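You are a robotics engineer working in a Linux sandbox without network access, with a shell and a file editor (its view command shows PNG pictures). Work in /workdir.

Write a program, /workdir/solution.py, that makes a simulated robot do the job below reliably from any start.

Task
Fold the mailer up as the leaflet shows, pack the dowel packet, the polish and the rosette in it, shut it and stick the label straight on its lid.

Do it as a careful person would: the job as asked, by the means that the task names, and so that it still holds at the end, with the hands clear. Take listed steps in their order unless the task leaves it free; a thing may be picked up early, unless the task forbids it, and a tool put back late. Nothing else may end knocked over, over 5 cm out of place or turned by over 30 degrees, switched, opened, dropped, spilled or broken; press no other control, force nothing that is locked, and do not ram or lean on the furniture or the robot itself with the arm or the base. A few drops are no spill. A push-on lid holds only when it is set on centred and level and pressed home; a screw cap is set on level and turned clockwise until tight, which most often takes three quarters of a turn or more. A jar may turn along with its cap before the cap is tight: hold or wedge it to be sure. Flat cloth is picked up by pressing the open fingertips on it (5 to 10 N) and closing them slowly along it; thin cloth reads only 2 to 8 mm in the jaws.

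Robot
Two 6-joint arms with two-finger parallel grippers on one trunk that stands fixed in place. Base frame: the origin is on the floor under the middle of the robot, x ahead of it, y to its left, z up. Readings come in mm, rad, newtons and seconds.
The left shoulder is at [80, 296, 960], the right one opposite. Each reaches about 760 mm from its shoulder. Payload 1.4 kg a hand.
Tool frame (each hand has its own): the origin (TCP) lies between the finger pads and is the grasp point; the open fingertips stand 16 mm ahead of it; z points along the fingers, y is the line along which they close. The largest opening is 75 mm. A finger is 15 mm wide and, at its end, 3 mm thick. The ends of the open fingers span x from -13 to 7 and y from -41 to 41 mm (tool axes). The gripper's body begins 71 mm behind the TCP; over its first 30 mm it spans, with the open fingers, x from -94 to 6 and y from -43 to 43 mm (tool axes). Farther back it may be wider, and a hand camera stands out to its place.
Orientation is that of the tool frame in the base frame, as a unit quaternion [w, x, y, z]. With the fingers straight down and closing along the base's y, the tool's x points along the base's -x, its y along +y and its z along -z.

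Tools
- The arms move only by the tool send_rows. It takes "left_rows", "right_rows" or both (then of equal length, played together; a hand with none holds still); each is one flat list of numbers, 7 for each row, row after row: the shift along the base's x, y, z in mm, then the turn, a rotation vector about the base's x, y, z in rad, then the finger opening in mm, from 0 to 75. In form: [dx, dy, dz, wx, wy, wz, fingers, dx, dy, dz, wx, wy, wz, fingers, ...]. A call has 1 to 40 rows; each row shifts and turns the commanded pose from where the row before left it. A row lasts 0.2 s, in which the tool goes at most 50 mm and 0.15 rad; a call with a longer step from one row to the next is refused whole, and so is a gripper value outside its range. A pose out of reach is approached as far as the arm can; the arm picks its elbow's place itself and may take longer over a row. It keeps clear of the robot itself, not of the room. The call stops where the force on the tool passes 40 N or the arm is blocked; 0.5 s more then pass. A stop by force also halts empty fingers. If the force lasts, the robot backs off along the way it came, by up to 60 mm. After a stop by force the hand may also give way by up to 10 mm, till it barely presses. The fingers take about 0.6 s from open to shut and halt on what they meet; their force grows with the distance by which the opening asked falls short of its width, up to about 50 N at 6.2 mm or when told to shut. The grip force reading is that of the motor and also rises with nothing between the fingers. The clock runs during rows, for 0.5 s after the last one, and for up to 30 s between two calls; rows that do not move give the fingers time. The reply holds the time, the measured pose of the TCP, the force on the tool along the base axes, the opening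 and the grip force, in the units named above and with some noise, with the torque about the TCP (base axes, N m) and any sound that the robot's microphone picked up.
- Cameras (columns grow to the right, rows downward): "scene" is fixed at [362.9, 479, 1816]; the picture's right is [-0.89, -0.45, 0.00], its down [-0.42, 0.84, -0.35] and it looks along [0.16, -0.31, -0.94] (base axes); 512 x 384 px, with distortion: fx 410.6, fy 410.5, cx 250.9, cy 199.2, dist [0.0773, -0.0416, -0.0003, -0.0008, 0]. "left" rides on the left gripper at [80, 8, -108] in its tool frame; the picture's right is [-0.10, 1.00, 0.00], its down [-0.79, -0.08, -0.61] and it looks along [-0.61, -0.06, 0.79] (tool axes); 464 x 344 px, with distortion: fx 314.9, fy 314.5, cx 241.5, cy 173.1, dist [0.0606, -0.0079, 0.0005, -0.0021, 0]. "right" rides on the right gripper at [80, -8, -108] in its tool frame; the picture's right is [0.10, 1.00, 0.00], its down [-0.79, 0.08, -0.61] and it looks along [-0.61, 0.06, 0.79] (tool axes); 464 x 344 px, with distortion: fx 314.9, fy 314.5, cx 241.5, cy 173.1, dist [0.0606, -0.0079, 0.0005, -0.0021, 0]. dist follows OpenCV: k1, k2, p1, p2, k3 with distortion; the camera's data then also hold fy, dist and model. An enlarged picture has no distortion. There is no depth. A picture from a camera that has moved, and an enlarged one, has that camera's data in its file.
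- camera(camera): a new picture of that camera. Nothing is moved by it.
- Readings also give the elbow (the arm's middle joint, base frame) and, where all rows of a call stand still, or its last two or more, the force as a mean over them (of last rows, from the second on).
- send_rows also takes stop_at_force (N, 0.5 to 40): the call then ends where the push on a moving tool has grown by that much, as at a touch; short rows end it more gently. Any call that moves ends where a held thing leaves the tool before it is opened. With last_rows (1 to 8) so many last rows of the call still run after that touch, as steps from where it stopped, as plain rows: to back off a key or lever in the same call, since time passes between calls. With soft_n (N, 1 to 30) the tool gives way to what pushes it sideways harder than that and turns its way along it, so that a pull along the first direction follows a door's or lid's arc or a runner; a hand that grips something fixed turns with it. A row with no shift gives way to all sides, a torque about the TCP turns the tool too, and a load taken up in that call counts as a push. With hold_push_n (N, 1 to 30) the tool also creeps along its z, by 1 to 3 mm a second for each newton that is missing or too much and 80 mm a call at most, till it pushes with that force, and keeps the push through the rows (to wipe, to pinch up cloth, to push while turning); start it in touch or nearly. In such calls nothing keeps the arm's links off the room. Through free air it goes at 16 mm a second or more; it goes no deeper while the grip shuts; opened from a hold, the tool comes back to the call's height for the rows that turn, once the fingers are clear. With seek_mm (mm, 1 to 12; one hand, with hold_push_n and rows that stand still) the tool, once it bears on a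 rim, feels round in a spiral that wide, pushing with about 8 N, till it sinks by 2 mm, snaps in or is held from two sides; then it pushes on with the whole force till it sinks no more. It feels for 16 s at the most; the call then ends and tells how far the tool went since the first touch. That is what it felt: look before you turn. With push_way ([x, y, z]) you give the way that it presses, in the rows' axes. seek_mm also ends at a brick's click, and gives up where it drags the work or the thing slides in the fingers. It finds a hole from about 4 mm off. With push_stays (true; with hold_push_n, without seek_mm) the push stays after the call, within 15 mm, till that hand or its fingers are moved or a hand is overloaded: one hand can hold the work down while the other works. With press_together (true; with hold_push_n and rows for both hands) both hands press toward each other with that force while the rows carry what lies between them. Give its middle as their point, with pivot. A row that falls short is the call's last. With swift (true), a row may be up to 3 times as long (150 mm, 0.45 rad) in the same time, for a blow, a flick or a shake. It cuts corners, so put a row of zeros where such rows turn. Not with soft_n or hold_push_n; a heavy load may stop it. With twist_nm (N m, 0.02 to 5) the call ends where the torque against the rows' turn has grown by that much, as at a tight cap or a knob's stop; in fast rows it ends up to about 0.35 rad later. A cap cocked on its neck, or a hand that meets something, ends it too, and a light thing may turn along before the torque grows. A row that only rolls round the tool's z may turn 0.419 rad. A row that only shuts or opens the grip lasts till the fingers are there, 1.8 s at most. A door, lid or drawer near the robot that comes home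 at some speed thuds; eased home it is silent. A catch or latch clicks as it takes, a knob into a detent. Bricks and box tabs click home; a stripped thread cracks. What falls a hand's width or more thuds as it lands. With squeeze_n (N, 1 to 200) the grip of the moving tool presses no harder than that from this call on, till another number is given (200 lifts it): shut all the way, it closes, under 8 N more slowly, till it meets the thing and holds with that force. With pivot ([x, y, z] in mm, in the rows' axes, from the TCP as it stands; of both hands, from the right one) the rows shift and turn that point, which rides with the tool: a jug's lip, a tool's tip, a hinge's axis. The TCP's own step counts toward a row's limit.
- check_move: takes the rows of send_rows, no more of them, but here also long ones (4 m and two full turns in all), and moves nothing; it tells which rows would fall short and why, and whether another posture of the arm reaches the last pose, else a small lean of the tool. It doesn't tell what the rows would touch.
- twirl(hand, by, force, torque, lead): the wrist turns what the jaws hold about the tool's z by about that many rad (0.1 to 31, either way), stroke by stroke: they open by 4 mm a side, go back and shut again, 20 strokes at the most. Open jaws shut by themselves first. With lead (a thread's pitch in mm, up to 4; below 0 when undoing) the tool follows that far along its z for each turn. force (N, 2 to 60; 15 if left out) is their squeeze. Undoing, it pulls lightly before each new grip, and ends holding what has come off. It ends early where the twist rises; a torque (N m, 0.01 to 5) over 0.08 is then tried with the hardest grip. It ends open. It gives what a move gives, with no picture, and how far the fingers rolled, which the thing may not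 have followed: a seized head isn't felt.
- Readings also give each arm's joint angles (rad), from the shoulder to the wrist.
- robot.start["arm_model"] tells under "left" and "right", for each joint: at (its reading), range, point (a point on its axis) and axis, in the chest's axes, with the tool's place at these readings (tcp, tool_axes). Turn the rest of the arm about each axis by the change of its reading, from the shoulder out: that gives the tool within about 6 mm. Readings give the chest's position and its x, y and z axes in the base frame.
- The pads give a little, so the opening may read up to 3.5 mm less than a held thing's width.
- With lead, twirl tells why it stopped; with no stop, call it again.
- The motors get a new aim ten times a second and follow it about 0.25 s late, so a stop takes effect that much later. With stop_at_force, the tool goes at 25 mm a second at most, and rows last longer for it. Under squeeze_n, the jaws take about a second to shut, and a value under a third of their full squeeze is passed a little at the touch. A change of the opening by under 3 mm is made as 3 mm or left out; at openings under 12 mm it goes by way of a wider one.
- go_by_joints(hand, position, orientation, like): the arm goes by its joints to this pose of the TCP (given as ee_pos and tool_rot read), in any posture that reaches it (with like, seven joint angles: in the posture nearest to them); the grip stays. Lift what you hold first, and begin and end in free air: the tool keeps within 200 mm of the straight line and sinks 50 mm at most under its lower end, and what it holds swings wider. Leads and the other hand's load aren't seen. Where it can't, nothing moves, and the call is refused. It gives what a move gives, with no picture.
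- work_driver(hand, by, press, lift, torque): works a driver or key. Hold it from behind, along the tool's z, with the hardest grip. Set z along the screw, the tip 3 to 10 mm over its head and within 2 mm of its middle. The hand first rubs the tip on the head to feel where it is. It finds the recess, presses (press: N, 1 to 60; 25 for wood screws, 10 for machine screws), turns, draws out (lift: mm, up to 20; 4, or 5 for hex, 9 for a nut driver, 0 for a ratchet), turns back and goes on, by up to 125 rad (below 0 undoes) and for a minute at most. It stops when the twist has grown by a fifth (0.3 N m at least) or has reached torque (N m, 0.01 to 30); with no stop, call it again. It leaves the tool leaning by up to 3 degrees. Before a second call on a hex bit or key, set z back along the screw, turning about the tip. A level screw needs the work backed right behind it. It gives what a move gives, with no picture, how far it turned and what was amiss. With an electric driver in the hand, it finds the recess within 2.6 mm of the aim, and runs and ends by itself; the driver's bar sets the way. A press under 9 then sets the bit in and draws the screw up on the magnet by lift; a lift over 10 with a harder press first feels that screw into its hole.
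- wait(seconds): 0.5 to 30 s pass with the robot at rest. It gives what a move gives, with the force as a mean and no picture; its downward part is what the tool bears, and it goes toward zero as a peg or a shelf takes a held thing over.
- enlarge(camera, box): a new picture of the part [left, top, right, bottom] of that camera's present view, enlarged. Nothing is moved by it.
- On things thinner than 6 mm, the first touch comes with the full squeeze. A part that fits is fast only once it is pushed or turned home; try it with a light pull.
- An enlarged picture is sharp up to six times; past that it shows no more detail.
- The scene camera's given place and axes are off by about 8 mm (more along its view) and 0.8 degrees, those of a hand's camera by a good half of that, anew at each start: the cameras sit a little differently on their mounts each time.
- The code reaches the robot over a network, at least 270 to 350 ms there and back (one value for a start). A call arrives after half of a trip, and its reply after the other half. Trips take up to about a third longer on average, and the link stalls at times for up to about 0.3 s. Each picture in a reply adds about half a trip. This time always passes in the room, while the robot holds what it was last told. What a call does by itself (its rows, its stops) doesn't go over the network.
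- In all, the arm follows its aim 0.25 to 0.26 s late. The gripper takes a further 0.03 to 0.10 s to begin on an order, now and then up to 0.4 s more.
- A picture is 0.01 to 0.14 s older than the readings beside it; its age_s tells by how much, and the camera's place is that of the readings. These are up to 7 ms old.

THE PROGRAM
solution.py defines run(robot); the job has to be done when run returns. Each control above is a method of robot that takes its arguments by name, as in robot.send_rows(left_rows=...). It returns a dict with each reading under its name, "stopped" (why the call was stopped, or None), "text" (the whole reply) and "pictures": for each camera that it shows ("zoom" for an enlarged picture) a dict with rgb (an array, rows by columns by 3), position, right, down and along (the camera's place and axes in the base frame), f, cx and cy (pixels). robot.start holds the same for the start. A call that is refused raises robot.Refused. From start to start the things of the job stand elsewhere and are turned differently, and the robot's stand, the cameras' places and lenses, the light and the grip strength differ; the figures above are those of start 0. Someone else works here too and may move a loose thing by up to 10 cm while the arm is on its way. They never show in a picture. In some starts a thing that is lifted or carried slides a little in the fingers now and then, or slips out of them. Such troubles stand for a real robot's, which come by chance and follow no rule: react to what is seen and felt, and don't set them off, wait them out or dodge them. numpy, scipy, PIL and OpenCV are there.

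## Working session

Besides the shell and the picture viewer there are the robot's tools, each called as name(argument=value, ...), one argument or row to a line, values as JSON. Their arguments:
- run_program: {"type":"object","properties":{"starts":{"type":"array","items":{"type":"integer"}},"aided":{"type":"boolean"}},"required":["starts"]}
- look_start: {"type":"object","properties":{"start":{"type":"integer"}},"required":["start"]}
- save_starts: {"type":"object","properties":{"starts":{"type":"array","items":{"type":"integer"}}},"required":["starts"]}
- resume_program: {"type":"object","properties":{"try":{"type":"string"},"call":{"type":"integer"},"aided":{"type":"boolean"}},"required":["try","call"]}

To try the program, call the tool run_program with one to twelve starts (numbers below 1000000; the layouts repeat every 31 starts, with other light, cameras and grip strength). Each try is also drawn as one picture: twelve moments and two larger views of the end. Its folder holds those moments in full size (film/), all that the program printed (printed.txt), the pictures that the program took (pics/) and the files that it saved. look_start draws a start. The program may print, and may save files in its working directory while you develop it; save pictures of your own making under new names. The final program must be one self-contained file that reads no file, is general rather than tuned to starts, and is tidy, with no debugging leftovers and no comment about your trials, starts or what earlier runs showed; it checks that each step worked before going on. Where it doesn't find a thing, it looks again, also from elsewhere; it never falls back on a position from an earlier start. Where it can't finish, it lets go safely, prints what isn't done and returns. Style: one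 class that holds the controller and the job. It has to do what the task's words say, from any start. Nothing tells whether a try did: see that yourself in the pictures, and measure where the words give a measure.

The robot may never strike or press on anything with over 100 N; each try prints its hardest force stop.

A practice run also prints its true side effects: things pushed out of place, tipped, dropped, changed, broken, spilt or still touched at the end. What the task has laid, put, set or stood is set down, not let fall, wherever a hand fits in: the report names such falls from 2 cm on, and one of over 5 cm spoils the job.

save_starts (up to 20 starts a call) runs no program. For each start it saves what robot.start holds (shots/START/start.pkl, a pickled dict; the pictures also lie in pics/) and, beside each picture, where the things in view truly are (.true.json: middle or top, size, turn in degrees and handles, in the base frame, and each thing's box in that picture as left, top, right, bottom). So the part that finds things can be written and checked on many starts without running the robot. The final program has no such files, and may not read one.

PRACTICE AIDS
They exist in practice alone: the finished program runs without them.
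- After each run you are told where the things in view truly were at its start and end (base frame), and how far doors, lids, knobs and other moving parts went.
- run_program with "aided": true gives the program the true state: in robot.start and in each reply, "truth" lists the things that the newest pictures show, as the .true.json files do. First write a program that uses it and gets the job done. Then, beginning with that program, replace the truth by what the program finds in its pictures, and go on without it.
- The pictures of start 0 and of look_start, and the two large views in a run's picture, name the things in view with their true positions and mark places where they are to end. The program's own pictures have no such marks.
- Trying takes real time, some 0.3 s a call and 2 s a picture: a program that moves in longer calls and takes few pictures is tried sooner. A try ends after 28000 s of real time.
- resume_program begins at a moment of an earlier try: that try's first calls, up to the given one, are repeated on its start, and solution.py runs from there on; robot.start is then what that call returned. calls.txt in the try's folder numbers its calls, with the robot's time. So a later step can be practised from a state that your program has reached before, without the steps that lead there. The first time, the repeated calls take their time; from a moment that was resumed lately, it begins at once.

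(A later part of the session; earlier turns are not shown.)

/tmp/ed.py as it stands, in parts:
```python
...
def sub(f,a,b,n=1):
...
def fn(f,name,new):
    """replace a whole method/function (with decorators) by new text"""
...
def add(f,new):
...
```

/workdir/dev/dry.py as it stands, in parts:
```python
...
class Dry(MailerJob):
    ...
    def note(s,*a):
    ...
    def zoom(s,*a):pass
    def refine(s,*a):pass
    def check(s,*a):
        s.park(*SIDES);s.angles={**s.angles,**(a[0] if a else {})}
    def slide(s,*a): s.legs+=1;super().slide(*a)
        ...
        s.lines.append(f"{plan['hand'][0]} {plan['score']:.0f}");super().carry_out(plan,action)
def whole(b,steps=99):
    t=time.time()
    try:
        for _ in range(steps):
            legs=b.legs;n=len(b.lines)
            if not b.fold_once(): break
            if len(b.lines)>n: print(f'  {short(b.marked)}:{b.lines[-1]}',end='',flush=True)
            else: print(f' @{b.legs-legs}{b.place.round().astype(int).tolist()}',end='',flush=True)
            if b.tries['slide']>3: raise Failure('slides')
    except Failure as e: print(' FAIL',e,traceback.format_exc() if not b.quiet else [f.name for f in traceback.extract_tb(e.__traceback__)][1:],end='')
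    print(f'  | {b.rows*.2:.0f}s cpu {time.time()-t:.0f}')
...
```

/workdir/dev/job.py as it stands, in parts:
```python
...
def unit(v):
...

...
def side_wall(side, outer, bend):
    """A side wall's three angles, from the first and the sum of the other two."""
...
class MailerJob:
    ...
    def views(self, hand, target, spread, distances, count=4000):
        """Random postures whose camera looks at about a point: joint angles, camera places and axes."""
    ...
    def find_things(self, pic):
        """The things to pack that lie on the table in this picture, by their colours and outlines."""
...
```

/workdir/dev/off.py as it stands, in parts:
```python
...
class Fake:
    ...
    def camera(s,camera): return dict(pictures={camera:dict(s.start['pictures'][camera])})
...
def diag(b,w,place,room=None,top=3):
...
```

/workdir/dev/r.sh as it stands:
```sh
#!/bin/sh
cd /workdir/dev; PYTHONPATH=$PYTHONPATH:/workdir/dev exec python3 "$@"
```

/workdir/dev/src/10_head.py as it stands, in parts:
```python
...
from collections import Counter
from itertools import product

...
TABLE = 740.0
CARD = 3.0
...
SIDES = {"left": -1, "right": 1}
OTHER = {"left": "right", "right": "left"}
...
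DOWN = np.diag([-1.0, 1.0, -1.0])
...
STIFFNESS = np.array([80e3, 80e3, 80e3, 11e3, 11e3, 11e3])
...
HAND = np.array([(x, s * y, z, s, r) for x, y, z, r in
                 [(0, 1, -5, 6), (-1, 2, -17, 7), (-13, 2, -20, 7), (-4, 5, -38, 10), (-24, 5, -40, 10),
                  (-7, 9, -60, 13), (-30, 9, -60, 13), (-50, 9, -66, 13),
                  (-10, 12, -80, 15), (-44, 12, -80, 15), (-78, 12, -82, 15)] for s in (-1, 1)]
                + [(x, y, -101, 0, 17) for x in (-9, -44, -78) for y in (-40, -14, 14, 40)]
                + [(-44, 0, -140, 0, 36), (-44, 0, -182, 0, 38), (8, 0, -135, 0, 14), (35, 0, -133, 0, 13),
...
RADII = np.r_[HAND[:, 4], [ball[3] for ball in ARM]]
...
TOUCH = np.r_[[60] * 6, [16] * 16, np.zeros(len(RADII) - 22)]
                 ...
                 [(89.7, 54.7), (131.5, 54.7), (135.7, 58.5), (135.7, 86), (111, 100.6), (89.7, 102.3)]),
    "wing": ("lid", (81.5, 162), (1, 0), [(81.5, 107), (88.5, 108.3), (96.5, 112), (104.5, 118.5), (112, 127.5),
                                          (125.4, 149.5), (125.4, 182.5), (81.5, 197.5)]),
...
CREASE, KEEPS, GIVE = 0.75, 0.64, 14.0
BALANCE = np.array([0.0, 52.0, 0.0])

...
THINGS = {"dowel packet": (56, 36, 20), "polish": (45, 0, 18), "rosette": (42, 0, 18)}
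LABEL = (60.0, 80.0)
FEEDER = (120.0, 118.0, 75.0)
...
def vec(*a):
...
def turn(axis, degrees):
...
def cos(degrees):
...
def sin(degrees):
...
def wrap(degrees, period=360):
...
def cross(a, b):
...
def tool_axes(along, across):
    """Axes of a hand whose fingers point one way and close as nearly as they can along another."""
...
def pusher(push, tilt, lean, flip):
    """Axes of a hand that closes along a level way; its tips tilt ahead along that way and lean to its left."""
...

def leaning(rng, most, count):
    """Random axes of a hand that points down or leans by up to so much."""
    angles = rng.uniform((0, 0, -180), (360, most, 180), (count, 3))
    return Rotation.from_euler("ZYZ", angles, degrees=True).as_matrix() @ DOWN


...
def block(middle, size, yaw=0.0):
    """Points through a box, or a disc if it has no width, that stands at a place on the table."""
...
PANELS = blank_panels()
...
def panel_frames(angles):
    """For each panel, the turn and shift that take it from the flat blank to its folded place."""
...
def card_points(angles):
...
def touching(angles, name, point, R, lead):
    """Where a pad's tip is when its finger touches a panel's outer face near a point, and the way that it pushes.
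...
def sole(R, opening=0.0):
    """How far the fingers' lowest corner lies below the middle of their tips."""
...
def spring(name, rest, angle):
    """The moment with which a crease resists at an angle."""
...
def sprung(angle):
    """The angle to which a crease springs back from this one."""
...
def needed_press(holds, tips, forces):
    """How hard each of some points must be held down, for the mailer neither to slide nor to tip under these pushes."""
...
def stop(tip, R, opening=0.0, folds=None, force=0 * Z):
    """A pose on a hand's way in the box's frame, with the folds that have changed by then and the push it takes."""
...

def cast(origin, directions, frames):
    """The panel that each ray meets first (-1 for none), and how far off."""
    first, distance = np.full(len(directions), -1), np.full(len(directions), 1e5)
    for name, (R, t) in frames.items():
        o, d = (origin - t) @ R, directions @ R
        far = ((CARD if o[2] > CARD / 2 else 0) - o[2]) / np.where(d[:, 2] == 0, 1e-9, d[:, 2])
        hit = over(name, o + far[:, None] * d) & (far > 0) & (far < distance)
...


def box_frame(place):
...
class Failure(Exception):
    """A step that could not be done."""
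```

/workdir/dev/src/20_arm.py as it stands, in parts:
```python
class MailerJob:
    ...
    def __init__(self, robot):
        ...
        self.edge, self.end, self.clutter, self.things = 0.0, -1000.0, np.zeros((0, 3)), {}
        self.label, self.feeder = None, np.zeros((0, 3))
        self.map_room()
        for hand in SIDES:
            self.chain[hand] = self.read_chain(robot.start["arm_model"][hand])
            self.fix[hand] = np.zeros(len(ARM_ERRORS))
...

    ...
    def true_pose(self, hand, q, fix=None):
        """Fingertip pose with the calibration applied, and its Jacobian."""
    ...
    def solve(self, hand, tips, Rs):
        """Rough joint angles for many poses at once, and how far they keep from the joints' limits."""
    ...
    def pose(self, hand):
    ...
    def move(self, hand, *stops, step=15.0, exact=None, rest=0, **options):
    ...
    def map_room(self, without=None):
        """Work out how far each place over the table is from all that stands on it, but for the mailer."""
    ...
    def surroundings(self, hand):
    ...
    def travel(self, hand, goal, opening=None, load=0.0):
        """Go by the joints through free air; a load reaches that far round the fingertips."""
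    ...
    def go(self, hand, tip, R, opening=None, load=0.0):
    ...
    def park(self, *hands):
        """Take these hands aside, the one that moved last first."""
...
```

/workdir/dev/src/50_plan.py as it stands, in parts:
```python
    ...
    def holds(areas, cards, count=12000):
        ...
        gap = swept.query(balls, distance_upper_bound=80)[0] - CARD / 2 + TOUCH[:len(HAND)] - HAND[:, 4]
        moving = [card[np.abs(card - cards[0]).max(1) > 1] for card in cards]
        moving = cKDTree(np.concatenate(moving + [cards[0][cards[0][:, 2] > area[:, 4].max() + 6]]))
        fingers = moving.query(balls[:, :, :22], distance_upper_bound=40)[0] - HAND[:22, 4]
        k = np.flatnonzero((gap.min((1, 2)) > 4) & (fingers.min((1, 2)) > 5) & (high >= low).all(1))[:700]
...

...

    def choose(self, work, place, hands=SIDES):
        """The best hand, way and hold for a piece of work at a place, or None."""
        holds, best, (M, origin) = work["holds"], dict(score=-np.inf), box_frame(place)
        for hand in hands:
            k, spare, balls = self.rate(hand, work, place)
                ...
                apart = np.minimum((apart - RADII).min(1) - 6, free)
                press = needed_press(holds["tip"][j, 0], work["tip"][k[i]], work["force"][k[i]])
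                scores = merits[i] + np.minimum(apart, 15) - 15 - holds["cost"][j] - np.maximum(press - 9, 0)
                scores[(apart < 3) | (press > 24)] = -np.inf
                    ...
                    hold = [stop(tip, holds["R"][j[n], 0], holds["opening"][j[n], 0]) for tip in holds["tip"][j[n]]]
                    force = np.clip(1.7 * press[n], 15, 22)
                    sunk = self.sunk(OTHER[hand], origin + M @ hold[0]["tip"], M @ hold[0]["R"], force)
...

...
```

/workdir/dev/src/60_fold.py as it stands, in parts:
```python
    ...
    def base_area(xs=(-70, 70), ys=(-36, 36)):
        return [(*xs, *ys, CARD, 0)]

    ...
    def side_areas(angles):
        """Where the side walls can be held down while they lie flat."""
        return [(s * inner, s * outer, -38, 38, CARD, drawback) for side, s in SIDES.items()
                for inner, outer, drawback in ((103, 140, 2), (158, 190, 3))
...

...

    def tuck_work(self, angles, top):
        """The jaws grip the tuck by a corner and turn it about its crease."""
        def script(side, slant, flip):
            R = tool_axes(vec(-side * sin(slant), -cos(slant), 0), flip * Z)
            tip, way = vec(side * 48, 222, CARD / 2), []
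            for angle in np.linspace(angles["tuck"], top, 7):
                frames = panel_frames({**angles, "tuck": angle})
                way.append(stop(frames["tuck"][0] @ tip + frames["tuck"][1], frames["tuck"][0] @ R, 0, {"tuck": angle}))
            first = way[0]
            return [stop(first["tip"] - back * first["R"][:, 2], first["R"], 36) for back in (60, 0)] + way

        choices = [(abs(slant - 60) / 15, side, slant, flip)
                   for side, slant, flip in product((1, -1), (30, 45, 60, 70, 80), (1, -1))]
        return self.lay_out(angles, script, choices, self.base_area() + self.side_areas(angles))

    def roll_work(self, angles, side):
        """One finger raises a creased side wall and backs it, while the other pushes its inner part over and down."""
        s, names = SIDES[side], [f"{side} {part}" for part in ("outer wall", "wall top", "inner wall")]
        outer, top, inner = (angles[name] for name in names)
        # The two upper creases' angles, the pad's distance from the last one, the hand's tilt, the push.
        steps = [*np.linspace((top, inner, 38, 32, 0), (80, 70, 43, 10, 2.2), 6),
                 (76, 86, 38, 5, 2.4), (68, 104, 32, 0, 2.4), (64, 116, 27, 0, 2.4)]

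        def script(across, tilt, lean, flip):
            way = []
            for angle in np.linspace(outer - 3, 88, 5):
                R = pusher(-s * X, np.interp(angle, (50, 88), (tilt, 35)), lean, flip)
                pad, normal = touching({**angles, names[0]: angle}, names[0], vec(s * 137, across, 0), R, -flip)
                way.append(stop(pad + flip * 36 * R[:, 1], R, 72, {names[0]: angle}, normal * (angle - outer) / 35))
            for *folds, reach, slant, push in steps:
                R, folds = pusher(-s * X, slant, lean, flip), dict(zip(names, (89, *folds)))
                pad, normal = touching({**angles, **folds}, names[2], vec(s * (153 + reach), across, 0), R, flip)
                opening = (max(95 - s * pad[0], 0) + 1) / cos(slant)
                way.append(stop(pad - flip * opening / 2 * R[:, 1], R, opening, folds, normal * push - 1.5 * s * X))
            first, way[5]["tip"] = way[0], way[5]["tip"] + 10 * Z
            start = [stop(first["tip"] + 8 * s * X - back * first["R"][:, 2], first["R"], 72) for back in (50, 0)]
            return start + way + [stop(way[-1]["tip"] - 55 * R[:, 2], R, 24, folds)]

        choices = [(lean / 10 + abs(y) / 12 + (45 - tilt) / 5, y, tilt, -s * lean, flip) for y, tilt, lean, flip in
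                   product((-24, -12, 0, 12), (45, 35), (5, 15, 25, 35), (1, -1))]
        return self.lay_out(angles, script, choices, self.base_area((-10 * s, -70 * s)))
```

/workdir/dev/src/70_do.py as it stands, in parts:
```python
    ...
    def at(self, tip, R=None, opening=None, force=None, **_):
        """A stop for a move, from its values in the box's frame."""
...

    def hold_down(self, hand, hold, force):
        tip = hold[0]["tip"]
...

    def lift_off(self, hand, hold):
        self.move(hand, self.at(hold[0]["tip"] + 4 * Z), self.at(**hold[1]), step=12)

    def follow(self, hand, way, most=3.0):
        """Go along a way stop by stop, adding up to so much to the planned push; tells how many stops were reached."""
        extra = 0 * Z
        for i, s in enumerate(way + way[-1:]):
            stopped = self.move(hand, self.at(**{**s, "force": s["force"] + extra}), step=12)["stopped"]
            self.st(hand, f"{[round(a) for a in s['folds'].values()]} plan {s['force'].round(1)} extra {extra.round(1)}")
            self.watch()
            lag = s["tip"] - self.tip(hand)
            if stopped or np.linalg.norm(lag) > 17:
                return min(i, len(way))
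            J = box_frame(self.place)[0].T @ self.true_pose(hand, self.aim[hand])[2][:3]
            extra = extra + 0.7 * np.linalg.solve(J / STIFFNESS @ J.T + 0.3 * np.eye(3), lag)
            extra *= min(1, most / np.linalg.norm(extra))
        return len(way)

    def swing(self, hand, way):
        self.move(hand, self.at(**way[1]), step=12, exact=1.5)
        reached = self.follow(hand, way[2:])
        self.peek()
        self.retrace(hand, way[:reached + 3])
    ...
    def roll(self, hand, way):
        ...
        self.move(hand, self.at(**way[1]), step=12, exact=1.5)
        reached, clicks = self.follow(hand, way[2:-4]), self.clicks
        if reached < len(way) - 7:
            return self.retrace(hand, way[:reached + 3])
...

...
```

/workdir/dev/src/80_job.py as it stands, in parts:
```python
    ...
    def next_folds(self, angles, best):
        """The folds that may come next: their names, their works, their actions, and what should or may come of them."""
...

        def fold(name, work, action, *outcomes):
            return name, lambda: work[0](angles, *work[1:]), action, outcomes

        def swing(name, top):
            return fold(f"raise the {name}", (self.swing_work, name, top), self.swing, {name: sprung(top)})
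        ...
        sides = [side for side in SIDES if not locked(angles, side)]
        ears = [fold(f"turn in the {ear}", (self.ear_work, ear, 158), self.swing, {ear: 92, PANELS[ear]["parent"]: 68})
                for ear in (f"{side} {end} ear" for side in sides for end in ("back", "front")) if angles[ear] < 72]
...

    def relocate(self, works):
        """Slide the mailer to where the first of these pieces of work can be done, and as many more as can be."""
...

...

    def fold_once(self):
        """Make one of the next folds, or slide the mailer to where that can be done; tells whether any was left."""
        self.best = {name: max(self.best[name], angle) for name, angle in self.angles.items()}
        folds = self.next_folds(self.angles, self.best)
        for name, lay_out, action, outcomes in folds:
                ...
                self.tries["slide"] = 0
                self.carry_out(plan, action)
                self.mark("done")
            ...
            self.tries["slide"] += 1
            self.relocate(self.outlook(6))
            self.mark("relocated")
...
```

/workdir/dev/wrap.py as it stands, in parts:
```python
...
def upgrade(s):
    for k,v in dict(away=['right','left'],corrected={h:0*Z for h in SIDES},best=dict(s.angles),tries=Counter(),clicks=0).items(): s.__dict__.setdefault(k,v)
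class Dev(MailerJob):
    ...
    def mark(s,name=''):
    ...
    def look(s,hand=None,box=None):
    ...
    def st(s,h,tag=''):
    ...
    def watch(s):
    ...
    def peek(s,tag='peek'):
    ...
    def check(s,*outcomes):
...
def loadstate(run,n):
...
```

```bash
cd /workdir/dev; cat > /tmp/e.py <<'EOF'
from ed import *
sub('10_head.py','"wing": ("lid", (81.5, 162), (1, 0),','"wing": ("lid", (81.5, 137), (1, 0),')
sub('10_head.py','LABEL = (60.0, 80.0)','SPOTS = {"dowel packet": (0, -18), "polish": (39, 22), "rosette": (-39, 22)}\nLABEL = (60.0, 80.0)')
sub('20_arm.py','self.label, self.feeder = None, np.zeros((0, 3))','self.label, self.feeder, self.packed = None, np.zeros((0, 3)), {}')
sub('/workdir/dev/wrap.py','clicks=0)','clicks=0,packed={})')
fn('50_plan.py','lay_out','''
    def lay_out(self, angles, script, choices, areas=(), clamps=False):
        """All the ways of a piece of work, one for each (drawback, settings), and all holds for the other hand."""
        ways = [script(*settings) for _, *settings in choices]
        cards = [card_points({**angles, **s["folds"]}) for s in ways[0]]
        work = {key: np.array([[s[key] for s in way] for way in ways], float) for key in ("tip", "R", "opening", "force")}
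        holds = self.clamps() if clamps else areas and self.presses(areas)
        return dict(work, settings=choices, ways=ways, cards=[cKDTree(card) for card in cards], hands=list(SIDES),
                    cost=np.array([choice[0] for choice in choices], float), holds=holds and self.clear_of(holds, cards))

    @staticmethod
    def presses(areas, count=12000):
        """Ways to press on one of some areas, each given by its x and y limits and its drawback."""
        rng = np.random.default_rng(1)
        opening = rng.choice((0.0, 36.0, 62.0), count)
        angles = rng.uniform((0, -58, -180), (360, 58, 180), (count, 3))
        angles[opening > 0, 2] = 0
        Rs = Rotation.from_euler("ZYZ", angles, degrees=True).as_matrix() @ DOWN
        area, half = np.array(areas, float)[rng.integers(len(areas), size=count)], np.abs(Rs[:, :2, 1].T * opening / 2).T
        low, high = np.sort(area[:, :4].reshape(-1, 2, 2)).transpose(2, 0, 1) + [half, -half]
        tips = np.c_[low + rng.random((count, 2)) * (high - low), [CARD + sole(R) for R in Rs]]
        holds = dict(tip=np.stack([tips, tips + 10 * Z - 35 * Rs[..., 2]], 1), R=np.stack([Rs, Rs], 1),
                     opening=np.c_[opening, opening], cost=np.abs(angles[:, 1]) / 15 + area[:, 4] + 2 * (opening == 0))
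        return {key: value[(high >= low).all(1)] for key, value in holds.items()}

    @staticmethod
    def clamps():
        """Ways to hold the finished tray between the jaws, by a side wall or the front wall."""
        spots = [(vec(s * 89.7, y, 40), X) for s in SIDES.values() for y in (-25, -5)]
        spots += [(vec(x, -51.6, 40), Y) for x in (-50, -28, 28, 50)]
        tips, Rs, leans = (np.array(part) for part in zip(*(
            (tip, pusher(across, 0, lean, flip), lean) for (tip, across), lean, flip in
            product(spots, range(-50, 51, 10), (1, -1)))))
        return dict(tip=np.stack([tips, tips + 25 * Z - 25 * Rs[..., 2]], 1), R=np.stack([Rs, Rs], 1),
                    opening=np.full((len(tips), 2), CLAMP), cost=np.abs(leans) / 20)

    @staticmethod
    def clear_of(holds, cards):
        """Those of some holds that keep clear of the card as it moves."""
        swept = cKDTree(np.unique(np.concatenate(cards).round(), axis=0))
        local = HAND[:, :3] + np.multiply.outer(holds["opening"][:, 0] / 2, HAND[:, 3])[..., None] * Y
        balls = holds["tip"][:, :, None] + (local @ holds["R"][:, 0].transpose(0, 2, 1))[:, None]
        gap = swept.query(balls, distance_upper_bound=80)[0] - CARD / 2 + TOUCH[:len(HAND)] - HAND[:, 4]
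        raised = (cards[0][:, 2] > 9) & (np.linalg.norm(cards[0][:, :2] / (96, 55), np.inf, 1) > 1 if clamped(holds) else True)
        moving = cKDTree(np.concatenate([card[np.abs(card - cards[0]).max(1) > 1] for card in cards] + [cards[0][raised]]))
        fingers = moving.query(balls[:, :, :22], distance_upper_bound=40)[0] - HAND[:22, 4]
        k = np.flatnonzero((gap.min((1, 2)) > 4) & (fingers.min((1, 2)) > 5))[:700]
        return dict({key: value[k] for key, value in holds.items()}, cards=[swept, swept])
''')
fn('50_plan.py','holds','')
sub('50_plan.py','''        raised = (cards[0][:, 2] > 9) & (np.linalg.norm(cards[0][:, :2] / (96, 55), np.inf, 1) > 1 if clamped(holds) else True)
''','''        raised = cards[0][:, 2] > (60 if holds["opening"][0, 0] == CLAMP else 9)
''')
sub('10_head.py','BALANCE = np','CLAMP = 26.0\nBALANCE = np')
sub('50_plan.py','def choose(self, work, place, hands=SIDES):','def choose(self, work, place):')
sub('50_plan.py','for hand in hands:','for hand in work["hands"]:')
sub('50_plan.py','''            for hand in SIDES:
                slack = self.solve(hand, origins[going''','''            for hand in work["hands"]:
                slack = self.solve(hand, origins[going''')
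sub('50_plan.py','''                press = needed_press(holds["tip"][j, 0], work["tip"][k[i]], work["force"][k[i]])
''','''                pressed = holds["opening"][j, 0] != CLAMP
                press = pressed * needed_press(holds["tip"][j, 0], work["tip"][k[i]], work["force"][k[i]])
''')
sub('50_plan.py','force = np.clip(1.7 * press[n], 15, 22)','force = pressed[n] * np.clip(1.7 * press[n], 15, 22)')
sub('60_fold.py','return [(*xs, *ys, CARD, 0)]','return [(*xs, *ys, 0)]')
sub('60_fold.py','-38, 38, CARD, drawback)','-38, 38, drawback)')
fn('60_fold.py','ear_work','''
    def flap_work(self, angles, name, top):
        """The shut fingers sweep an ear or a wing round toward the panel that bears it, which gives way a little."""
        panel, rest, wall = PANELS[name], angles[name], PANELS[name]["parent"]
        point, inward = vec(panel["hinge"][0], 1.05 * panel["hinge"][1], 0) + 31 * panel["out"], -PANELS[wall]["out"]
        gives = (13, 0, -17) if wall == "lid" else (6, 0, -10)
        steps = [{name: angle, wall: angles[wall] + np.interp(angle - rest, (0, 15), (0, 1))
                  * np.interp(angle, (20, 90, 150), gives)} for angle in np.linspace(rest, top, 10)]

        def script(slope, veer, roll):
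            way = []
            for folds in steps:
                R = tool_axes(-panel["out"] * cos(slope) - Z * sin(slope), inward) @ turn(Z, roll)
                R = turn(cross(panel["out"], inward), np.interp(folds[name], (30, 130), veer)) @ R
                tip, normal = touching({**angles, **folds}, name, point, R, 0)
                way.append(stop(tip, R, 0, folds, normal * spring(name, rest, folds[name]) / 31))
            first = way[0]
            outside = first["tip"] + 10 * (panel["out"] * sin(rest) - inward * cos(rest))
            return [stop(outside - back * first["R"][:, 2], first["R"]) for back in (55, 0)] + way

        slopes = (15, 25, 35, 45) if wall == "lid" else (30, 42, 55, 70)
        choices = [(abs(slope - slopes[2]) / 15 + abs(veer[0]) / 10 + (roll % 180 > 0), slope, veer, roll) for slope, veer, roll
                   in product(slopes, ((0, 0), (0, 30), (-20, -20), (-20, 10), (15, 35)), range(0, 360, 45))]
        return self.lay_out(angles, script, choices, self.base_area() + self.side_areas(angles), wall == "lid")
''')
fn('60_fold.py','tuck_work','')
add('60_fold.py','''
    def tuck_work(self, angles, top):
        """The jaws grip the tuck by a corner and turn it about its crease, while the lid leans back a little."""
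        def script(side, slant, flip, back):
            R = tool_axes(vec(-side * sin(slant), -cos(slant), 0), flip * Z)
            tip, way = vec(side * 50, 226, CARD / 2), []
            for angle in (*np.linspace(angles["tuck"], top, 8), sprung(top)):
                folds = {"tuck": angle, "lid": angles["lid"] - back * np.interp(angle, (sprung(top), top), (0, 1))}
                axes, shift = panel_frames({**angles, **folds})["tuck"]
                way.append(stop(axes @ tip + shift, axes @ R, 0, folds))
            ends = [[stop(s["tip"] - gap * s["R"][:, 2], s["R"], 30, s["folds"]) for gap in (60, 0)] for s in (way[0], way[-1])]
            return ends[0] + way + ends[1][::-1]

        choices = [(abs(slant - 60) / 15, side, slant, flip, 10)
                   for side, slant, flip in product((1, -1), (20, 30, 45, 60, 70, 80), (1, -1))]
        return self.lay_out(angles, script, choices, clamps=True)

    def shut_work(self, angles):
        """One finger pushes the lid down while the other bends the tuck in, so that it passes inside the front wall."""
        lid, tuck = angles["lid"], angles["tuck"]
        # The lid's and the tuck's angles, a pad's distance from the crease between them, the opening if only one touches.
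        marks = [(lid - 8, tuck, 16, 66), *((a, tuck, 16 + a / 6, 66) for a in np.linspace(lid, max(lid, 42), 4)),
                 (48, (tuck + 122) / 2, 32, 0), (53, 122, 29, 0), (59, 122, 27, 0), (65, 120, 26, 0), (70, 116, 25, 0),
                 (71, 100, 32, 56), (80, 96, 26, 56), (89, 90, 22, 56)]

        def script(across, tilts, lean, flip):
            way = []
            for lid, tuck, reach, opening in marks:
                folds = {"lid": lid + 90 - angles["back wall"] * (lid > 44) - 90 * (lid <= 44), "tuck": tuck}
                frames, R = panel_frames({**angles, **folds}), pusher(Y, np.interp(lid, (25, 55), tilts), lean, flip)
                (top, on_top), (front, on_front), closing = frames["lid"], frames["tuck"], flip * R[:, 1]
                force = top[:, 2] * spring("lid", angles["lid"], folds["lid"]) / 75
                if opening:
                    tip = top @ vec(across, 204 - reach, 0) + on_top - opening / 2 * closing
                else:
                    pad, push = front @ vec(across, 204 + reach, 0) + on_front, spring("tuck", angles["tuck"], tuck) / reach
                    opening = (on_top - pad) @ top[:, 2] / (closing @ top[:, 2])
                    tip, force = pad + opening / 2 * closing, force + push * (front[:, 2] + 0.3 * top[:, 2])
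                way.append(stop(tip - 7 * abs(sin(lean)) * R[:, 2], R, opening, folds, force))
            return [{**way[0], "tip": way[0]["tip"] + 45 * Z}] + way + [{**way[-1], "tip": tip + 50 * Z}]

        choices = [(abs(lean) / 5 + abs(tilts[1] - 25) / 5, 0, tilts, lean, flip) for tilts, lean, flip in
                   product(((0, 15), (5, 25), (15, 30)), (-20, -10, 0, 10, 20), (1, -1))]
        return self.lay_out(angles, script, choices)

    def grips(self, name):
        """Headings and leans in which the right hand can take a thing off the table, with their room to spare."""
        thing, (length, width, _) = self.things[name], THINGS[name]
        found = np.array(list(product(thing["yaw"] + np.arange(0, 360, 90 if width else 15), range(10, 61, 5))))
        tips, Rs = (np.array(part) for part in zip(*(grip_pose(thing["middle"] * [1, 1, 0] + TABLE * Z, *grip) for grip in found)))
        q, slack = self.solve("right", np.stack([tips, tips + 70 * Z], 1), Rs[:, None])
        self.map_room(without=name)
        gaps = self.gaps(self.balls("right", q, 72.0), *self.surroundings("right")[:2]) + 9 * (np.arange(len(RADII)) < 6)
        self.map_room()
        spare = np.minimum(gaps.min((1, 2)), 60 * slack.min(1) - 3)
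        return found[spare > 2], np.minimum(spare[spare > 2], 10)

    def pack_work(self, angles, name):
        """The right hand, leaning away from the lid, sets a thing down in the tray, clear of what is packed."""
        (length, width, height), (grips, spare), rng = THINGS[name], self.grips(name), np.random.default_rng(2)
        if not len(grips):
            raise Failure(f"the {name} is out of reach")
        card, packed = cKDTree(card_points(angles)), cKDTree(np.concatenate([[1e3 * Z], *self.packed.values()]))

        def script(x, y, heading, lean, grip, yaw):
            tip, R = grip_pose(vec(x, y, CARD + 1 + length / 2 * abs(sin(lean - grip[1]))), heading, lean)
            opening = (length if abs(cos(yaw - heading)) > 0.5 or not width else width) + 9
            return [stop(tip + share * (Z - lean / 90 * Y), R, opening) for share in (95, 65, 40, 20, 0)]

        choices = []
        for n in rng.integers(len(grips), size=1500):
            x, y, heading, lean = rng.normal((*SPOTS[name], 0, grips[n, 1]), (6, 4, 12 if width else 20, 8))
            settings = x, y, heading, lean, grips[n], heading + self.things[name]["yaw"] - grips[n, 0]
            way, body = script(*settings), block((x, y), THINGS[name], settings[-1]) + (CARD - TABLE) * Z
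            balls = np.array([s["tip"] + (HAND[:, :3] + np.outer(HAND[:, 3], Y) * s["opening"] / 2) @ s["R"].T for s in way])
            over_floor = balls[..., 2] > 15
            gap = min((card.query(balls)[0] - HAND[:, 4])[over_floor].min(), (packed.query(balls)[0] - HAND[:, 4]).min() + 3,
                      packed.query(body)[0].min(), *(np.r_[70, 49] - body[:, :2].max(0)), *(body[:, :2].min(0) + [70, 46]))
            if gap > 0 and abs(lean - grips[n, 1]) < 16:
                choices.append((20 - 2 * min(gap, 6) - spare[n] / 2 + abs(lean - grips[n, 1]) / 5
                                + np.hypot(*(vec(x, y) - SPOTS[name])) / 4 - 5, *settings))
        if not choices:
            raise Failure(f"there is no room for the {name}")
        return dict(self.lay_out(angles, script, sorted(choices, key=lambda choice: choice[0])[:120]), hands=["right"])
''')
sub('10_head.py','def leaning(','''def grip_pose(foot, heading, lean):
    """Where the fingertips are, and the hand's axes, when it grips a thing that stands at a place."""
    R = turn(Z, heading) @ pusher(X, 0, lean, -1)
    return foot + 13 * Z + 6 * R[:, 2], R


def leaning(''')
fn('70_do.py','hold_down','''
    def take_hold(self, hand, hold, force):
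        """Press the mailer down with a force or, with none, clamp its wall."""
        tip = hold[0]["tip"]
        self.go(hand, *self.at(**hold[1])[:3])
        self.refine(hand)
        if not force:
            self.move(hand, self.at(tip), step=12, exact=1.5)
            self.move(hand, (None, None, 0), rest=2, squeeze_n=25)
            if self.width(hand) < 0.8:
                raise Failure(f"the {hand} hand missed the wall")
            return
        self.move(hand, self.at(tip + 5 * Z), step=12, exact=2.5)
        press = [self.at(tip, force=-share * force * Z) for share in (0, 0.3, 0.6, 1)]
        if self.move(hand, *press, step=6)["stopped"]:
            raise Failure(f"the {hand} hand cannot hold the mailer down")
''')
fn('70_do.py','lift_off','''
    def let_go(self, hand, hold):
        if hold[0]["opening"] == CLAMP:
            self.move(hand, (None, None, CLAMP), rest=1)
        self.move(hand, self.at(hold[0]["tip"] + 4 * Z), self.at(**hold[1]), step=12)
''')
fn('70_do.py','follow','''
    def follow(self, hand, way, most=3.0):
        """Go along a way stop by stop, adding up to so much to the planned push; tells how many stops were reached."""
        extra = 0 * Z
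        for i, s in enumerate(way):
            for again in (True, False):
                stopped = self.move(hand, self.at(**{**s, "force": s["force"] + extra}), step=12)["stopped"]
                self.st(hand, f"{[round(a) for a in s['folds'].values()]} plan {s['force'].round(1)} extra {extra.round(1)}")
                self.watch()
                lag = s["tip"] - self.tip(hand)
                if stopped or np.linalg.norm(lag) > (26 if again else 17):
                    return i
                J = box_frame(self.place)[0].T @ self.true_pose(hand, self.aim[hand])[2][:3]
                extra = extra + 0.7 * np.linalg.solve(J / STIFFNESS @ J.T + 0.3 * np.eye(3), lag)
                extra *= min(1, most / (np.linalg.norm(extra) + 1e-9))
                if np.linalg.norm(lag) < 12 and s is not way[-1]:
                    break
        return len(way)
''')
sub('70_do.py','''        reached, clicks = self.follow(hand, way[2:-4]), self.clicks
''','''        reached, clicks = self.follow(hand, way[2:7]), self.clicks
        reached += self.follow(hand, way[7:-4]) if reached == 5 else 0
''')
fn('70_do.py','carry_out','''
    def turn_tuck(self, hand, way):
        self.move(hand, self.at(**way[1]), step=12, exact=1.5)
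        self.move(hand, (None, None, 0), rest=2, squeeze_n=30)
        self.st(hand, "gripped")
        self.peek()
        if self.width(hand) < 0.8:
            return self.move(hand, self.at(**way[1]), self.at(**way[0]))
        self.move(hand, *(self.at(**s) for s in way[3:-3]), step=12, rest=1)
        self.st(hand, "turned")
        self.peek()
        self.move(hand, *(self.at(**s) for s in way[-3:]), step=14)

    def shut(self, hand, way):
        """Guide the tuck in, then press the lid home."""
        self.move(hand, self.at(**way[1]), step=12, exact=1.5)
        reached, clicks = self.follow(hand, way[2:-1]), self.clicks
        for force in (5, 10, 18) if reached == len(way) - 3 else ():
            self.move(hand, self.at(way[-2]["tip"], force=-force * Z), step=4, rest=2)
            self.st(hand, "pressed")
            self.peek()
            if self.clicks > clicks:
                break
        self.move(hand, self.at(self.tip(hand), None, 70), self.at(self.tip(hand) + 50 * Z), step=8)

    def fetch(self, name, grip):
        """Take a thing off the table with the right hand; tells whether it is held."""
        thing, (length, width, _) = self.things[name], THINGS[name]
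        tip, R = grip_pose(thing["middle"] * [1, 1, 0] + TABLE * Z, *grip)
        self.go("right", tip + 70 * Z, R, 75)
        self.move("right", (tip + 25 * Z,), exact=2)
        self.move("right", (tip,), step=8, exact=2)
        self.st("right", "round it")
        landed = self.pose("right")[0][2] - tip[2] > 6
        if not landed:
            self.move("right", (None, None, 0), rest=3, squeeze_n=15)
            self.st("right", "gripped")
        self.move("right", (tip + 70 * Z,), step=10)
        return self.holding(name)

    def holding(self, name):
        return any(size and -6 < self.width("right") - size < 5 for size in THINGS[name][:2])

    def set_down(self, name, plan):
        """Carry a thing into the tray and let go of it; tells whether it got there."""
        way, (x, y, *_, yaw) = plan["way"], plan["settings"][1:]
        self.go("right", *self.at(**way[0])[:2], load=28)
        self.refine("right")
        self.move("right", self.at(way[1]["tip"]), exact=1.5)
        if not self.holding(name):
            return False
        self.move("right", *(self.at(s["tip"]) for s in way[2:]), step=8, exact=2)
        self.st("right", "down")
        self.peek()
        self.move("right", (None, None, self.width("right") + 9), rest=2)
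        self.move("right", *(self.at(s["tip"]) for s in way[-2::-1]), step=8)
        self.packed[name] = block((x, y), THINGS[name], yaw) + (CARD - TABLE) * Z
        return True

    def carry_out(self, plan, action):
        """One hand holds the card, if need be, while the other works."""
        hand, hold = plan["hand"], plan.get("hold")
        self.note("plan", hand, plan["settings"], plan["score"], *((hold[0]["tip"], hold[0]["R"][:, 2], hold[0]["R"][:, 1], hold[0]["opening"], plan["press"]) if hold else ()))
        self.park(*SIDES)
        if hold:
            self.take_hold(OTHER[hand], hold, plan["press"])
            self.st(OTHER[hand], "hold")
        self.go(hand, *self.at(**plan["way"][0])[:3])
        self.refine(hand)
        action(hand, plan["way"])
        self.park(hand)
        if hold:
            self.let_go(OTHER[hand], hold)
''')
sub('80_job.py','self.ear_work','self.flap_work')
sub('80_job.py','''        def fold(name, work, action, *outcomes):
            return name, lambda: work[0](angles, *work[1:]), action, outcomes

''','')
import re
p='/workdir/dev/src/80_job.py';s=open(p).read()
s=re.sub(r'\((self\.\w+_work),\)',r'partial(\1, angles)',s)
s=re.sub(r'\((self\.\w+_work), (?!angles)',r'partial(\1, angles, ',s)
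open(p,'w').write(s)
sub('10_head.py','from itertools','from functools import partial\nfrom itertools')
sub('10_head.py','def cast(','''def fold(name, lay_out, action, *outcomes):
    """A step of the folding: its name, what lays out its work, its action, and the angles that should or may come of it."""
    return name, lay_out, action, outcomes


def cast(''')
sub('80_job.py','    def relocate(','''    def next_flaps(self, angles, best):
        """The folds that may come next on the lid."""
        if angles["lid"] + angles["back wall"] > 176:
            return []
        if angles["tuck"] < 68:
            return [fold("fold the tuck", partial(self.tuck_work, angles, 148), self.turn_tuck, {"tuck": 86})]
        wings = [fold(f"fold the {wing}", partial(self.flap_work, angles, wing, 168), self.swing, {wing: 97})
                 for wing in (f"{side} wing" for side in SIDES) if angles[wing] < 88]
        return wings or [fold("shut the lid", partial(self.shut_work, angles), self.shut,
                              {"lid": 90, "tuck": 90, "back wall": 90}, {"lid": 40})]

    def relocate(''')
fn('80_job.py','outlook','''
    def outlook(self, next_folds, count=6):
        """The works of the folds ahead, if each comes out as it should."""
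        angles, best, works = self.angles, self.best, []
        while len(works) < count and (folds := next_folds(angles, best)):
            works.append(folds[0][1]())
            angles = {**angles, **folds[0][3][0]}
            best = {name: max(best[name], angle) for name, angle in angles.items()}
        return works
''')
sub('80_job.py','def fold_once(self):','def fold_once(self, next_folds):')
sub('80_job.py','folds = self.next_folds(self.angles, self.best)','folds = next_folds(self.angles, self.best)')
sub('80_job.py','self.outlook(6)','self.outlook(next_folds)')
add('80_job.py','''
    def locate(self, name):
        """Find a thing on the table from above, and then more exactly with the right hand's camera."""
        self.park(*SIDES)
        for width in (330, 1000):
            found = self.find_things(self.zoom(self.things[name]["middle"], width)).get(name)
            if found:
                self.things[name] = found
                break
        self.note("from above", name, found and (found["middle"].round(1), found["yaw"], found["match"]))
        self.map_room()
        for spread in (10, 60, 120):
            q, _, Rs = self.views("right", self.things[name]["middle"], spread, (220, 320))
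            self.travel("right", q[np.argmin(4 * Rs[:, 2, 2] + np.abs(q - self.aim["right"]).max(1))], 75)
            found = self.find_things(self.look("right")).get(name)
            self.note("from near", name, found and (found["middle"].round(1), found["yaw"], found["match"]), self.truth.get(name))
            if found:
                self.things[name] = found
                return self.map_room()
        raise Failure(f"the {name} cannot be found")

    def pack(self, name):
        for _ in range(7):
            self.locate(name)
            plan = self.choose(self.pack_work(self.angles, name), self.place)
            self.note("pack", name, plan and (plan["score"], plan["settings"]))
            if plan is None:
                self.relocate([self.pack_work(self.angles, other) for other in THINGS if other not in self.packed])
                self.mark("relocated")
                continue
            held, thing = self.fetch(name, plan["settings"][5]), self.things.pop(name)
            self.map_room()
            if held and self.set_down(name, plan):
                return self.check()
            self.things[name] = thing
        raise Failure(f"the {name} could not be packed")
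''')
s=open('dry.py').read()
s=s.replace('def whole(b,steps=99):','def whole(b,steps=99,stage="next_folds"):').replace('b.fold_once()','b.fold_once(getattr(b,stage))')
s=s.replace("    def refine(s,*a):pass","    def refine(s,*a):pass\n    def locate(s,*a):pass\n    def holding(s,*a):return True")
open('dry.py','w').write(s)
EOF
./r.sh /tmp/e.py && sh build.sh && cat > /tmp/d.py <<'EOF'
from dry import *
b=Dry(loadstate('069',886),quiet=False)
print(b.things.keys())
whole(b)
for n in THINGS:
    t=time.time();b.pack(n);print(n,time.time()-t)
whole(b,9,'next_flaps')
EOF
time ./r.sh /tmp/d.py 2>&1 | cut -c1-220
```

```text
dict_keys(['polish', 'dowel packet', 'rosette'])
    fold roll the right outer wall -8.8
    plan right (7.5, -24, 35, -35, -1) -8.8 [-23.6, 12.6, 8.0] [0.3, 0.7, -0.7] [-0.9, 0.4, -0.0] 0.0 15.0
  rtrow:r -9  | 119s cpu 4
    pack dowel packet None
    best 207.1 3 40
    target [423.3, 101.0, -110.6] ('left', 3, array([ 423.31295187,  101.02828336, -110.58133886]))
    pack dowel packet (np.float64(16.064071284554068), (np.float64(-1.2447406936901668), np.float64(2.2793573763758648), np.float64(-16.46549981987198), np.float64(-2.4580803385255585), np.float64(29.658397971799165), ar
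dowel packet 17.86064910888672
    pack polish (np.float64(4.3260835689652986), (np.float64(7.522796583952282), np.float64(36.84255068954634), np.float64(15.14222734879803), np.float64(1.165667327114638), np.float64(42.79387412416393), array([210,  45
polish 2.0850961208343506
    pack rosette (np.float64(4.976796515092813), (np.float64(6.342608656137374), np.float64(-35.71303489138597), np.float64(19.114097126685632), np.float64(11.601395492513495), np.float64(48.522521359574085), array([300,
rosette 2.2222464084625244
    fold fold the tuck None
    best 0 4 120
 FAIL there is no place at which the hands reach the mailer Traceback (most recent call last):
  File "/workdir/dev/dry.py", line 36, in whole
    if not b.fold_once(getattr(b,stage)): break
           ~~~~~~~~~~~^^^^^^^^^^^^^^^^^^
  File "/workdir/dev/job.py", line 2067, in fold_once
    self.relocate(self.outlook(next_folds))
    ~~~~~~~~~~~~~^^^^^^^^^^^^^^^^^^^^^^^^^^
  File "/workdir/dev/job.py", line 2027, in relocate
    raise Failure("there is no place at which the hands reach the mailer")
job.Failure: there is no place at which the hands reach the mailer
  | 300s cpu 5
real	0m32.039s
user	0m30.503s
sys	0m0.685s
```

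```bash
cd /workdir/dev; cat > /tmp/d.py <<'EOF'
from dry import *
b=Dry(loadstate('069',886),quiet=False)
b.angles.update(side_wall('right',89,179));b.angles.update(side_wall('left',89,179));b.things={};b.map_room()
print({k:round(v) for k,v in b.angles.items()})
w=b.tuck_work(b.angles,148);print(len(w['holds']['tip']))
for place in([423,101,-110],[400,30,-90],[480,0,-90]):
    print(place);diag(b,w,vec(*place))
EOF
time ./r.sh /tmp/d.py 2>&1 | cut -c1-220
```

```text
{'front wall': 87, 'back wall': 90, 'lid': 9, 'tuck': 0, 'left front ear': 95, 'right front ear': 95, 'left back ear': 84, 'right back ear': 79, 'left wing': 0, 'right wing': 0, 'left outer wall': 89, 'right outer wall':
24
[423, 101, -110]
left 1 (2.6666666666666665, 1, 20, -1, 10) gap -46.0 stop 8 ball 42 (1, 1.0, 0, 46) at [ 128. -127.  -18.] slack -0.95 stop 8 joint 3
left 3 (2.0, 1, 30, -1, 10) gap -46.0 stop 8 ball 42 (1, 1.0, 0, 46) at [ 159. -102.  -12.] slack -0.96 stop 8 joint 3
left 14 (2.0, -1, 30, 1, 10) gap -46.0 stop 8 ball 42 (1, 1.0, 0, 46) at [-162. -121.   -2.] slack -1.05 stop 9 joint 3
  holds for right 4 of 24
right 10 (1.3333333333333333, 1, 80, 1, 10) gap -15.0 stop 12 ball 42 (1, 1.0, 0, 46) at [ 343. -105.  144.] slack -0.57 stop 12 joint 3
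right 8 (0.6666666666666666, 1, 70, 1, 10) gap -30.1 stop 12 ball 42 (1, 1.0, 0, 46) at [ 331. -132.  140.] slack -0.7 stop 9 joint 3
right 9 (0.6666666666666666, 1, 70, -1, 10) gap 3.7 stop 9 ball 12 [-30.0, -9.0, -60.0, -1.0, 13.0] at [117.  54. 137.] slack -0.75 stop 1 joint 5
  holds for left 11 of 24
[400, 30, -90]
left 22 (1.3333333333333333, -1, 80, 1, 10) gap 5.4 stop 3 ball 15 [-50.0, 9.0, -66.0, 1.0, 13.0] at [-124.   37.  135.] slack -0.64 stop 9 joint 3
left 23 (1.3333333333333333, -1, 80, -1, 10) gap -14.2 stop 9 ball 42 (1, 1.0, 0, 46) at [-230.  -60.   32.] slack -0.79 stop 9 joint 3
left 20 (0.6666666666666666, -1, 70, 1, 10) gap 3.7 stop 9 ball 13 [-30.0, 9.0, -60.0, 1.0, 13.0] at [-117.   54.  137.] slack -0.84 stop 9 joint 3
  holds for right 3 of 24
right 11 (1.3333333333333333, 1, 80, -1, 10) gap 5.4 stop 3 ball 14 [-50.0, -9.0, -66.0, -1.0, 13.0] at [124.  37. 135.] slack -0.51 stop 9 joint 3
right 10 (1.3333333333333333, 1, 80, 1, 10) gap 1.0 stop 9 ball 42 (1, 1.0, 0, 46) at [242. -62.  47.] slack -0.71 stop 9 joint 3
right 9 (0.6666666666666666, 1, 70, -1, 10) gap 3.7 stop 9 ball 12 [-30.0, -9.0, -60.0, -1.0, 13.0] at [117.  54. 137.] slack -0.79 stop 9 joint 3
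  holds for left 2 of 24
[480, 0, -90]
left 22 (1.3333333333333333, -1, 80, 1, 10) gap 5.4 stop 3 ball 15 [-50.0, 9.0, -66.0, 1.0, 13.0] at [-124.   37.  135.] slack -0.22 stop 9 joint 3
left 23 (1.3333333333333333, -1, 80, -1, 10) gap -8.9 stop 9 ball 42 (1, 1.0, 0, 46) at [-233.  -63.   37.] slack -0.39 stop 9 joint 3
left 20 (0.6666666666666666, -1, 70, 1, 10) gap 3.7 stop 9 ball 13 [-30.0, 9.0, -60.0, 1.0, 13.0] at [-117.   54.  137.] slack -0.45 stop 9 joint 3
  holds for right 4 of 24
right 11 (1.3333333333333333, 1, 80, -1, 10) gap 5.4 stop 3 ball 14 [-50.0, -9.0, -66.0, -1.0, 13.0] at [124.  37. 135.] slack -0.4 stop 9 joint 3
right 10 (1.3333333333333333, 1, 80, 1, 10) gap -8.1 stop 9 ball 42 (1, 1.0, 0, 46) at [233. -60.  38.] slack -0.57 stop 9 joint 3
right 9 (0.6666666666666666, 1, 70, -1, 10) gap 1.5 stop 9 ball 22 [-9.0, -40.0, -101.0, 0.0, 17.0] at [148.  61.  92.] slack -0.64 stop 9 joint 3
  holds for left 3 of 24
real	0m1.193s
user	0m1.011s
sys	0m0.180s
```

```bash
cd /workdir/dev; cat > /tmp/e.py <<'EOF'
from ed import *
import re
sub('50_plan.py','def lay_out(self, angles, script, choices, areas=(), clamps=False):','def lay_out(self, angles, script, choices, holds=None):')
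sub('50_plan.py','''        holds = self.clamps() if clamps else areas and self.presses(areas)
''','')
sub('50_plan.py','holds=holds and self.clear_of(holds, cards))','holds=holds and self.clear_of(*holds, cards))')
sub('50_plan.py','return {key: value[(high >= low).all(1)] for key, value in holds.items()}','return {key: value[(high >= low).all(1)] for key, value in holds.items()}, 9')
sub('50_plan.py','each given by its x and y limits and its drawback."""','each given by its x and y limits and its drawback; and their level."""')
fn('50_plan.py','clamps','''
    @staticmethod
    def clamps(lid=None):
        """Ways to hold the finished tray by a wall, or a lid with this frame by an edge, between the jaws; and their level."""
        if lid:
            found = [(lid[0] @ vec(s * 66, y, CARD / 2) + lid[1], -85 * R[:, 2], R, abs(slope - 35) / 10 + (165 - y) / 10)
                     for s, y, slope, flip in product((1, -1), (145, 155, 165), range(15, 60, 10), (1, -1))
                     for R in [lid[0] @ tool_axes(vec(-s * cos(slope), -sin(slope), 0), flip * Z)]]
        else:
            spots = [(vec(x, y, 40), X) for x, y in product((-89.7, 89.7), (-28, -12))]
            spots += [(vec(x, -51.6, 40), Y) for x in (-50, -28, 28, 50)]
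            found = [(tip, 25 * (Z - R[:, 2]), R, abs(lean) / 20) for (tip, across), lean, flip in
                     product(spots, range(-50, 51, 10), (1, -1)) for R in [pusher(across, 0, lean, flip)]]
        tips, backs, Rs, costs = (np.array(part) for part in zip(*found))
        return dict(tip=np.stack([tips, tips + backs], 1), R=np.stack([Rs, Rs], 1), opening=np.full((len(tips), 2), CLAMP),
                    cost=costs), 300 if lid else 60
''')
sub('50_plan.py','def clear_of(holds, cards):','def clear_of(holds, level, cards):')
sub('50_plan.py','keep clear of the card as it moves.','keep clear of the card as it moves, and of all of it above their level.')
sub('50_plan.py','''        raised = cards[0][:, 2] > (60 if holds["opening"][0, 0] == CLAMP else 9)
        moving = cKDTree(np.concatenate([card[np.abs(card - cards[0]).max(1) > 1] for card in cards] + [cards[0][raised]]))
''','''        moving = [card[np.abs(card - cards[0]).max(1) > 1] for card in cards]
        moving = cKDTree(np.concatenate(moving + [cards[0][cards[0][:, 2] > level]]))
''')
p='/workdir/dev/src/60_fold.py';s=open(p).read()
s=s.replace('''self.base_area() + self.side_areas(angles), wall == "lid")''','''
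                            self.clamps() if wall == "lid" else self.presses(self.base_area() + self.side_areas(angles)))''').replace('choices, \n','choices,\n')
s=re.sub(r'choices, (self\.base_area\(.*|areas)\)\n',r'choices, self.presses(\1))\n',s)
open(p,'w').write(s)
fn('60_fold.py','tuck_work','''
    def tuck_work(self, angles, top):
        """While the other hand holds the lid, the shut fingers push the tuck round."""
        rest = angles["tuck"]

        def script(across, tilts, lean, flip):
            way = []
            for angle in np.linspace(rest, top, 11):
                R, folds = pusher(Y, np.interp(angle, (20, 120), tilts), lean, flip), {"tuck": angle}
                tip, normal = touching({**angles, **folds}, "tuck", vec(across, 238, 0), R, 0)
                way.append(stop(tip, R, 0, folds, normal * spring("tuck", rest, angle) / 36))
            outside = way[0]["tip"] - 12 * unit(way[0]["force"])
            return [stop(outside + height * Z, way[0]["R"]) for height in (45, 0)] + way

        choices = [(abs(lean) / 10 + abs(across) / 20 + tilts[0] / 5, across, tilts, lean, flip) for across, tilts, lean, flip in
                   product((-30, 0, 30), ((-10, 10), (5, 15), (20, 25)), (-30, -15, 0, 15, 30), (1, -1))]
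        return self.lay_out(angles, script, choices, self.clamps(panel_frames(angles)["lid"]))
''')
fn('70_do.py','turn_tuck','')
sub('80_job.py','partial(self.tuck_work, angles, 148), self.turn_tuck, {"tuck": 86}','partial(self.tuck_work, angles, 160), self.swing, {"tuck": 94}')
sub('70_do.py','''            self.move(hand, self.at(tip), step=12, exact=1.5)
            self.move(hand, (None, None, 0), rest=2, squeeze_n=25)''','''            self.move(hand, self.at(tip), step=12, exact=1.5)
            self.move(hand, (None, None, 0), rest=2, squeeze_n=200)''')
EOF
./r.sh /tmp/e.py && sh build.sh && cat > /tmp/d.py <<'EOF'
from dry import *
b=Dry(loadstate('069',886),quiet=False)
b.angles.update(side_wall('right',89,179));b.angles.update(side_wall('left',89,179));b.things={};b.map_room()
b.place=vec(423,101,-110)
whole(b,9,'next_flaps')
EOF
time ./r.sh /tmp/d.py 2>&1 | cut -c1-220
```

```text
    fold fold the tuck None
    best 283.7 4 40
    target [348.0, -49.0, -110.0] ('left', 11, array([ 348.,  -49., -110.]))
 @1[348, -49, -110]    fold fold the tuck 13.5
    plan right (-0.5, 0, (-10, 10), 15, -1) 13.5 [-66.0, 46.0, 94.5] [0.8, 0.1, -0.6] [0.0, -1.0, -0.1] 26.0 0.0
  ftt:r 14    fold fold the left wing 8.6
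    plan left (0.0, 35, (0, 0), 0) 8.6 [-89.7, -28.0, 40.0] [0.0, 0.5, -0.9] [1.0, 0.0, 0.0] 26.0 0.0
  ftlw:l 9    fold fold the right wing 9.8
    plan right (1.0, 35, (0, 0), 135) 9.8 [-50.0, -51.6, 40.0] [0.5, 0.0, -0.9] [0.0, -1.0, 0.0] 26.0 0.0
  ftrw:r 10    fold shut the lid 15.0
    plan right (0.0, 0, (5, 25), 0, -1) 15.0
  stl:r 15  | 306s cpu 11
real	0m12.986s
user	0m11.751s
sys	0m0.449s
```

```bash
cd /workdir/runs; ls 036*/ | head -30; ls | head -70 | tr '\n' ' '; cat 036*/log.txt | head -30 | cut -c1-200; grep -l "find_label" /tmp/*.py /workdir/dev/*.py; ls /workdir/pics | head -50
```

```text
calls.txt
film
film.png
log.txt
p0050s.pic
p0050s.png
p0066s.pic
p0066s.png
p0068l.pic
p0068l.png
p0070r.pic
p0070r.png
p0073s.pic
p0073s.png
p0075r.pic
p0075r.png
pics
printed.txt
solution.py
st_50.pkl
st_75.pkl
003_start2 004_start6 005_start6 006_start13 007_start20 007_start21 008_start20 009_start20 010_start20 011_start20 012_start20 013_start20 014_start20 015_start20 016_start20 017_start20 018_start20 019_start20 020_start20 021_start20 022_start20 023_start20 024_start20 025_start20 026_start20 027_start20 028_start20 029_start20 030_start20 031_start20 032_start20 033_start20 034_start20 035_start20 036_start20 037_start20 038_start20 039_start20 040_start20 041_start20 042_start20 043_start20 044_start20 045_start20 046_start20 047_start20 048_start20 049_start20 050_start20 051_start20 052_start20 053_start20 054_start0 055_start20 056_start0 057_start20 058_start20 059_start20 060_start20 061_start20 062_start20 063_start20 064_start20 065_start20 066_start20 067_start20 068_start20 069_start20 [50] 246.0 -538.0 [582.8, -162.0, 815.0] -150.1 {'polish': [319.3, -364.5, 749.5], 'dowel packet': [425.0, -199.5, 749.5], 'rosette': [412.8, -277.9, 749.5]} 23905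 [451.5, 90.1, -108.3] (([456.0, 92.0
[50] routes 5582 12.3
[50] best 141.7 2 40
[50] best [286.5, 120.1, 199.2] 571.1 102.5
[50] left [[-0.0, -1.0, 0.1], [-1.0, 0.0, -0.1], [0.1, -0.1, -1.0]] [[451.5, 90.1, -108.3], [436.5, 105.1, -108.3], [421.5, 120.1, -108.3], [406.5, 120.1, -108.3], [391.5, 120.1, -108.3], [376.5, 120.
[50] MARK  t 136.3
[63] spread l tipM [-0.4, -102.9, 2.2] err [-0.4, 1.1, 1.5] rerr 0.4 F [0.9, -0.3, -0.5] g 17.7
[64] slid l tipM [-0.9, -102.3, 3.1] err [-0.9, 1.7, 2.4] rerr 0.7 F [-1.1, 1.4, 0.0] g 17.7
[66] peek  | in ([459.0, 94.0, 743.0], -108.0)
[75] judge 94.3 105 0 0
[75] seen [455.1, 92.4, -109.4]  | true  (([459.0, 94.0, 743.0], -108.0), ([456.0, 95.0, 742.0], -108.0)) 31.0
[75] MARK  t 240.4
/workdir/dev/job.py
a.png
b.png
blank_raw.png
leaf.png
m0.png
m1.png
```

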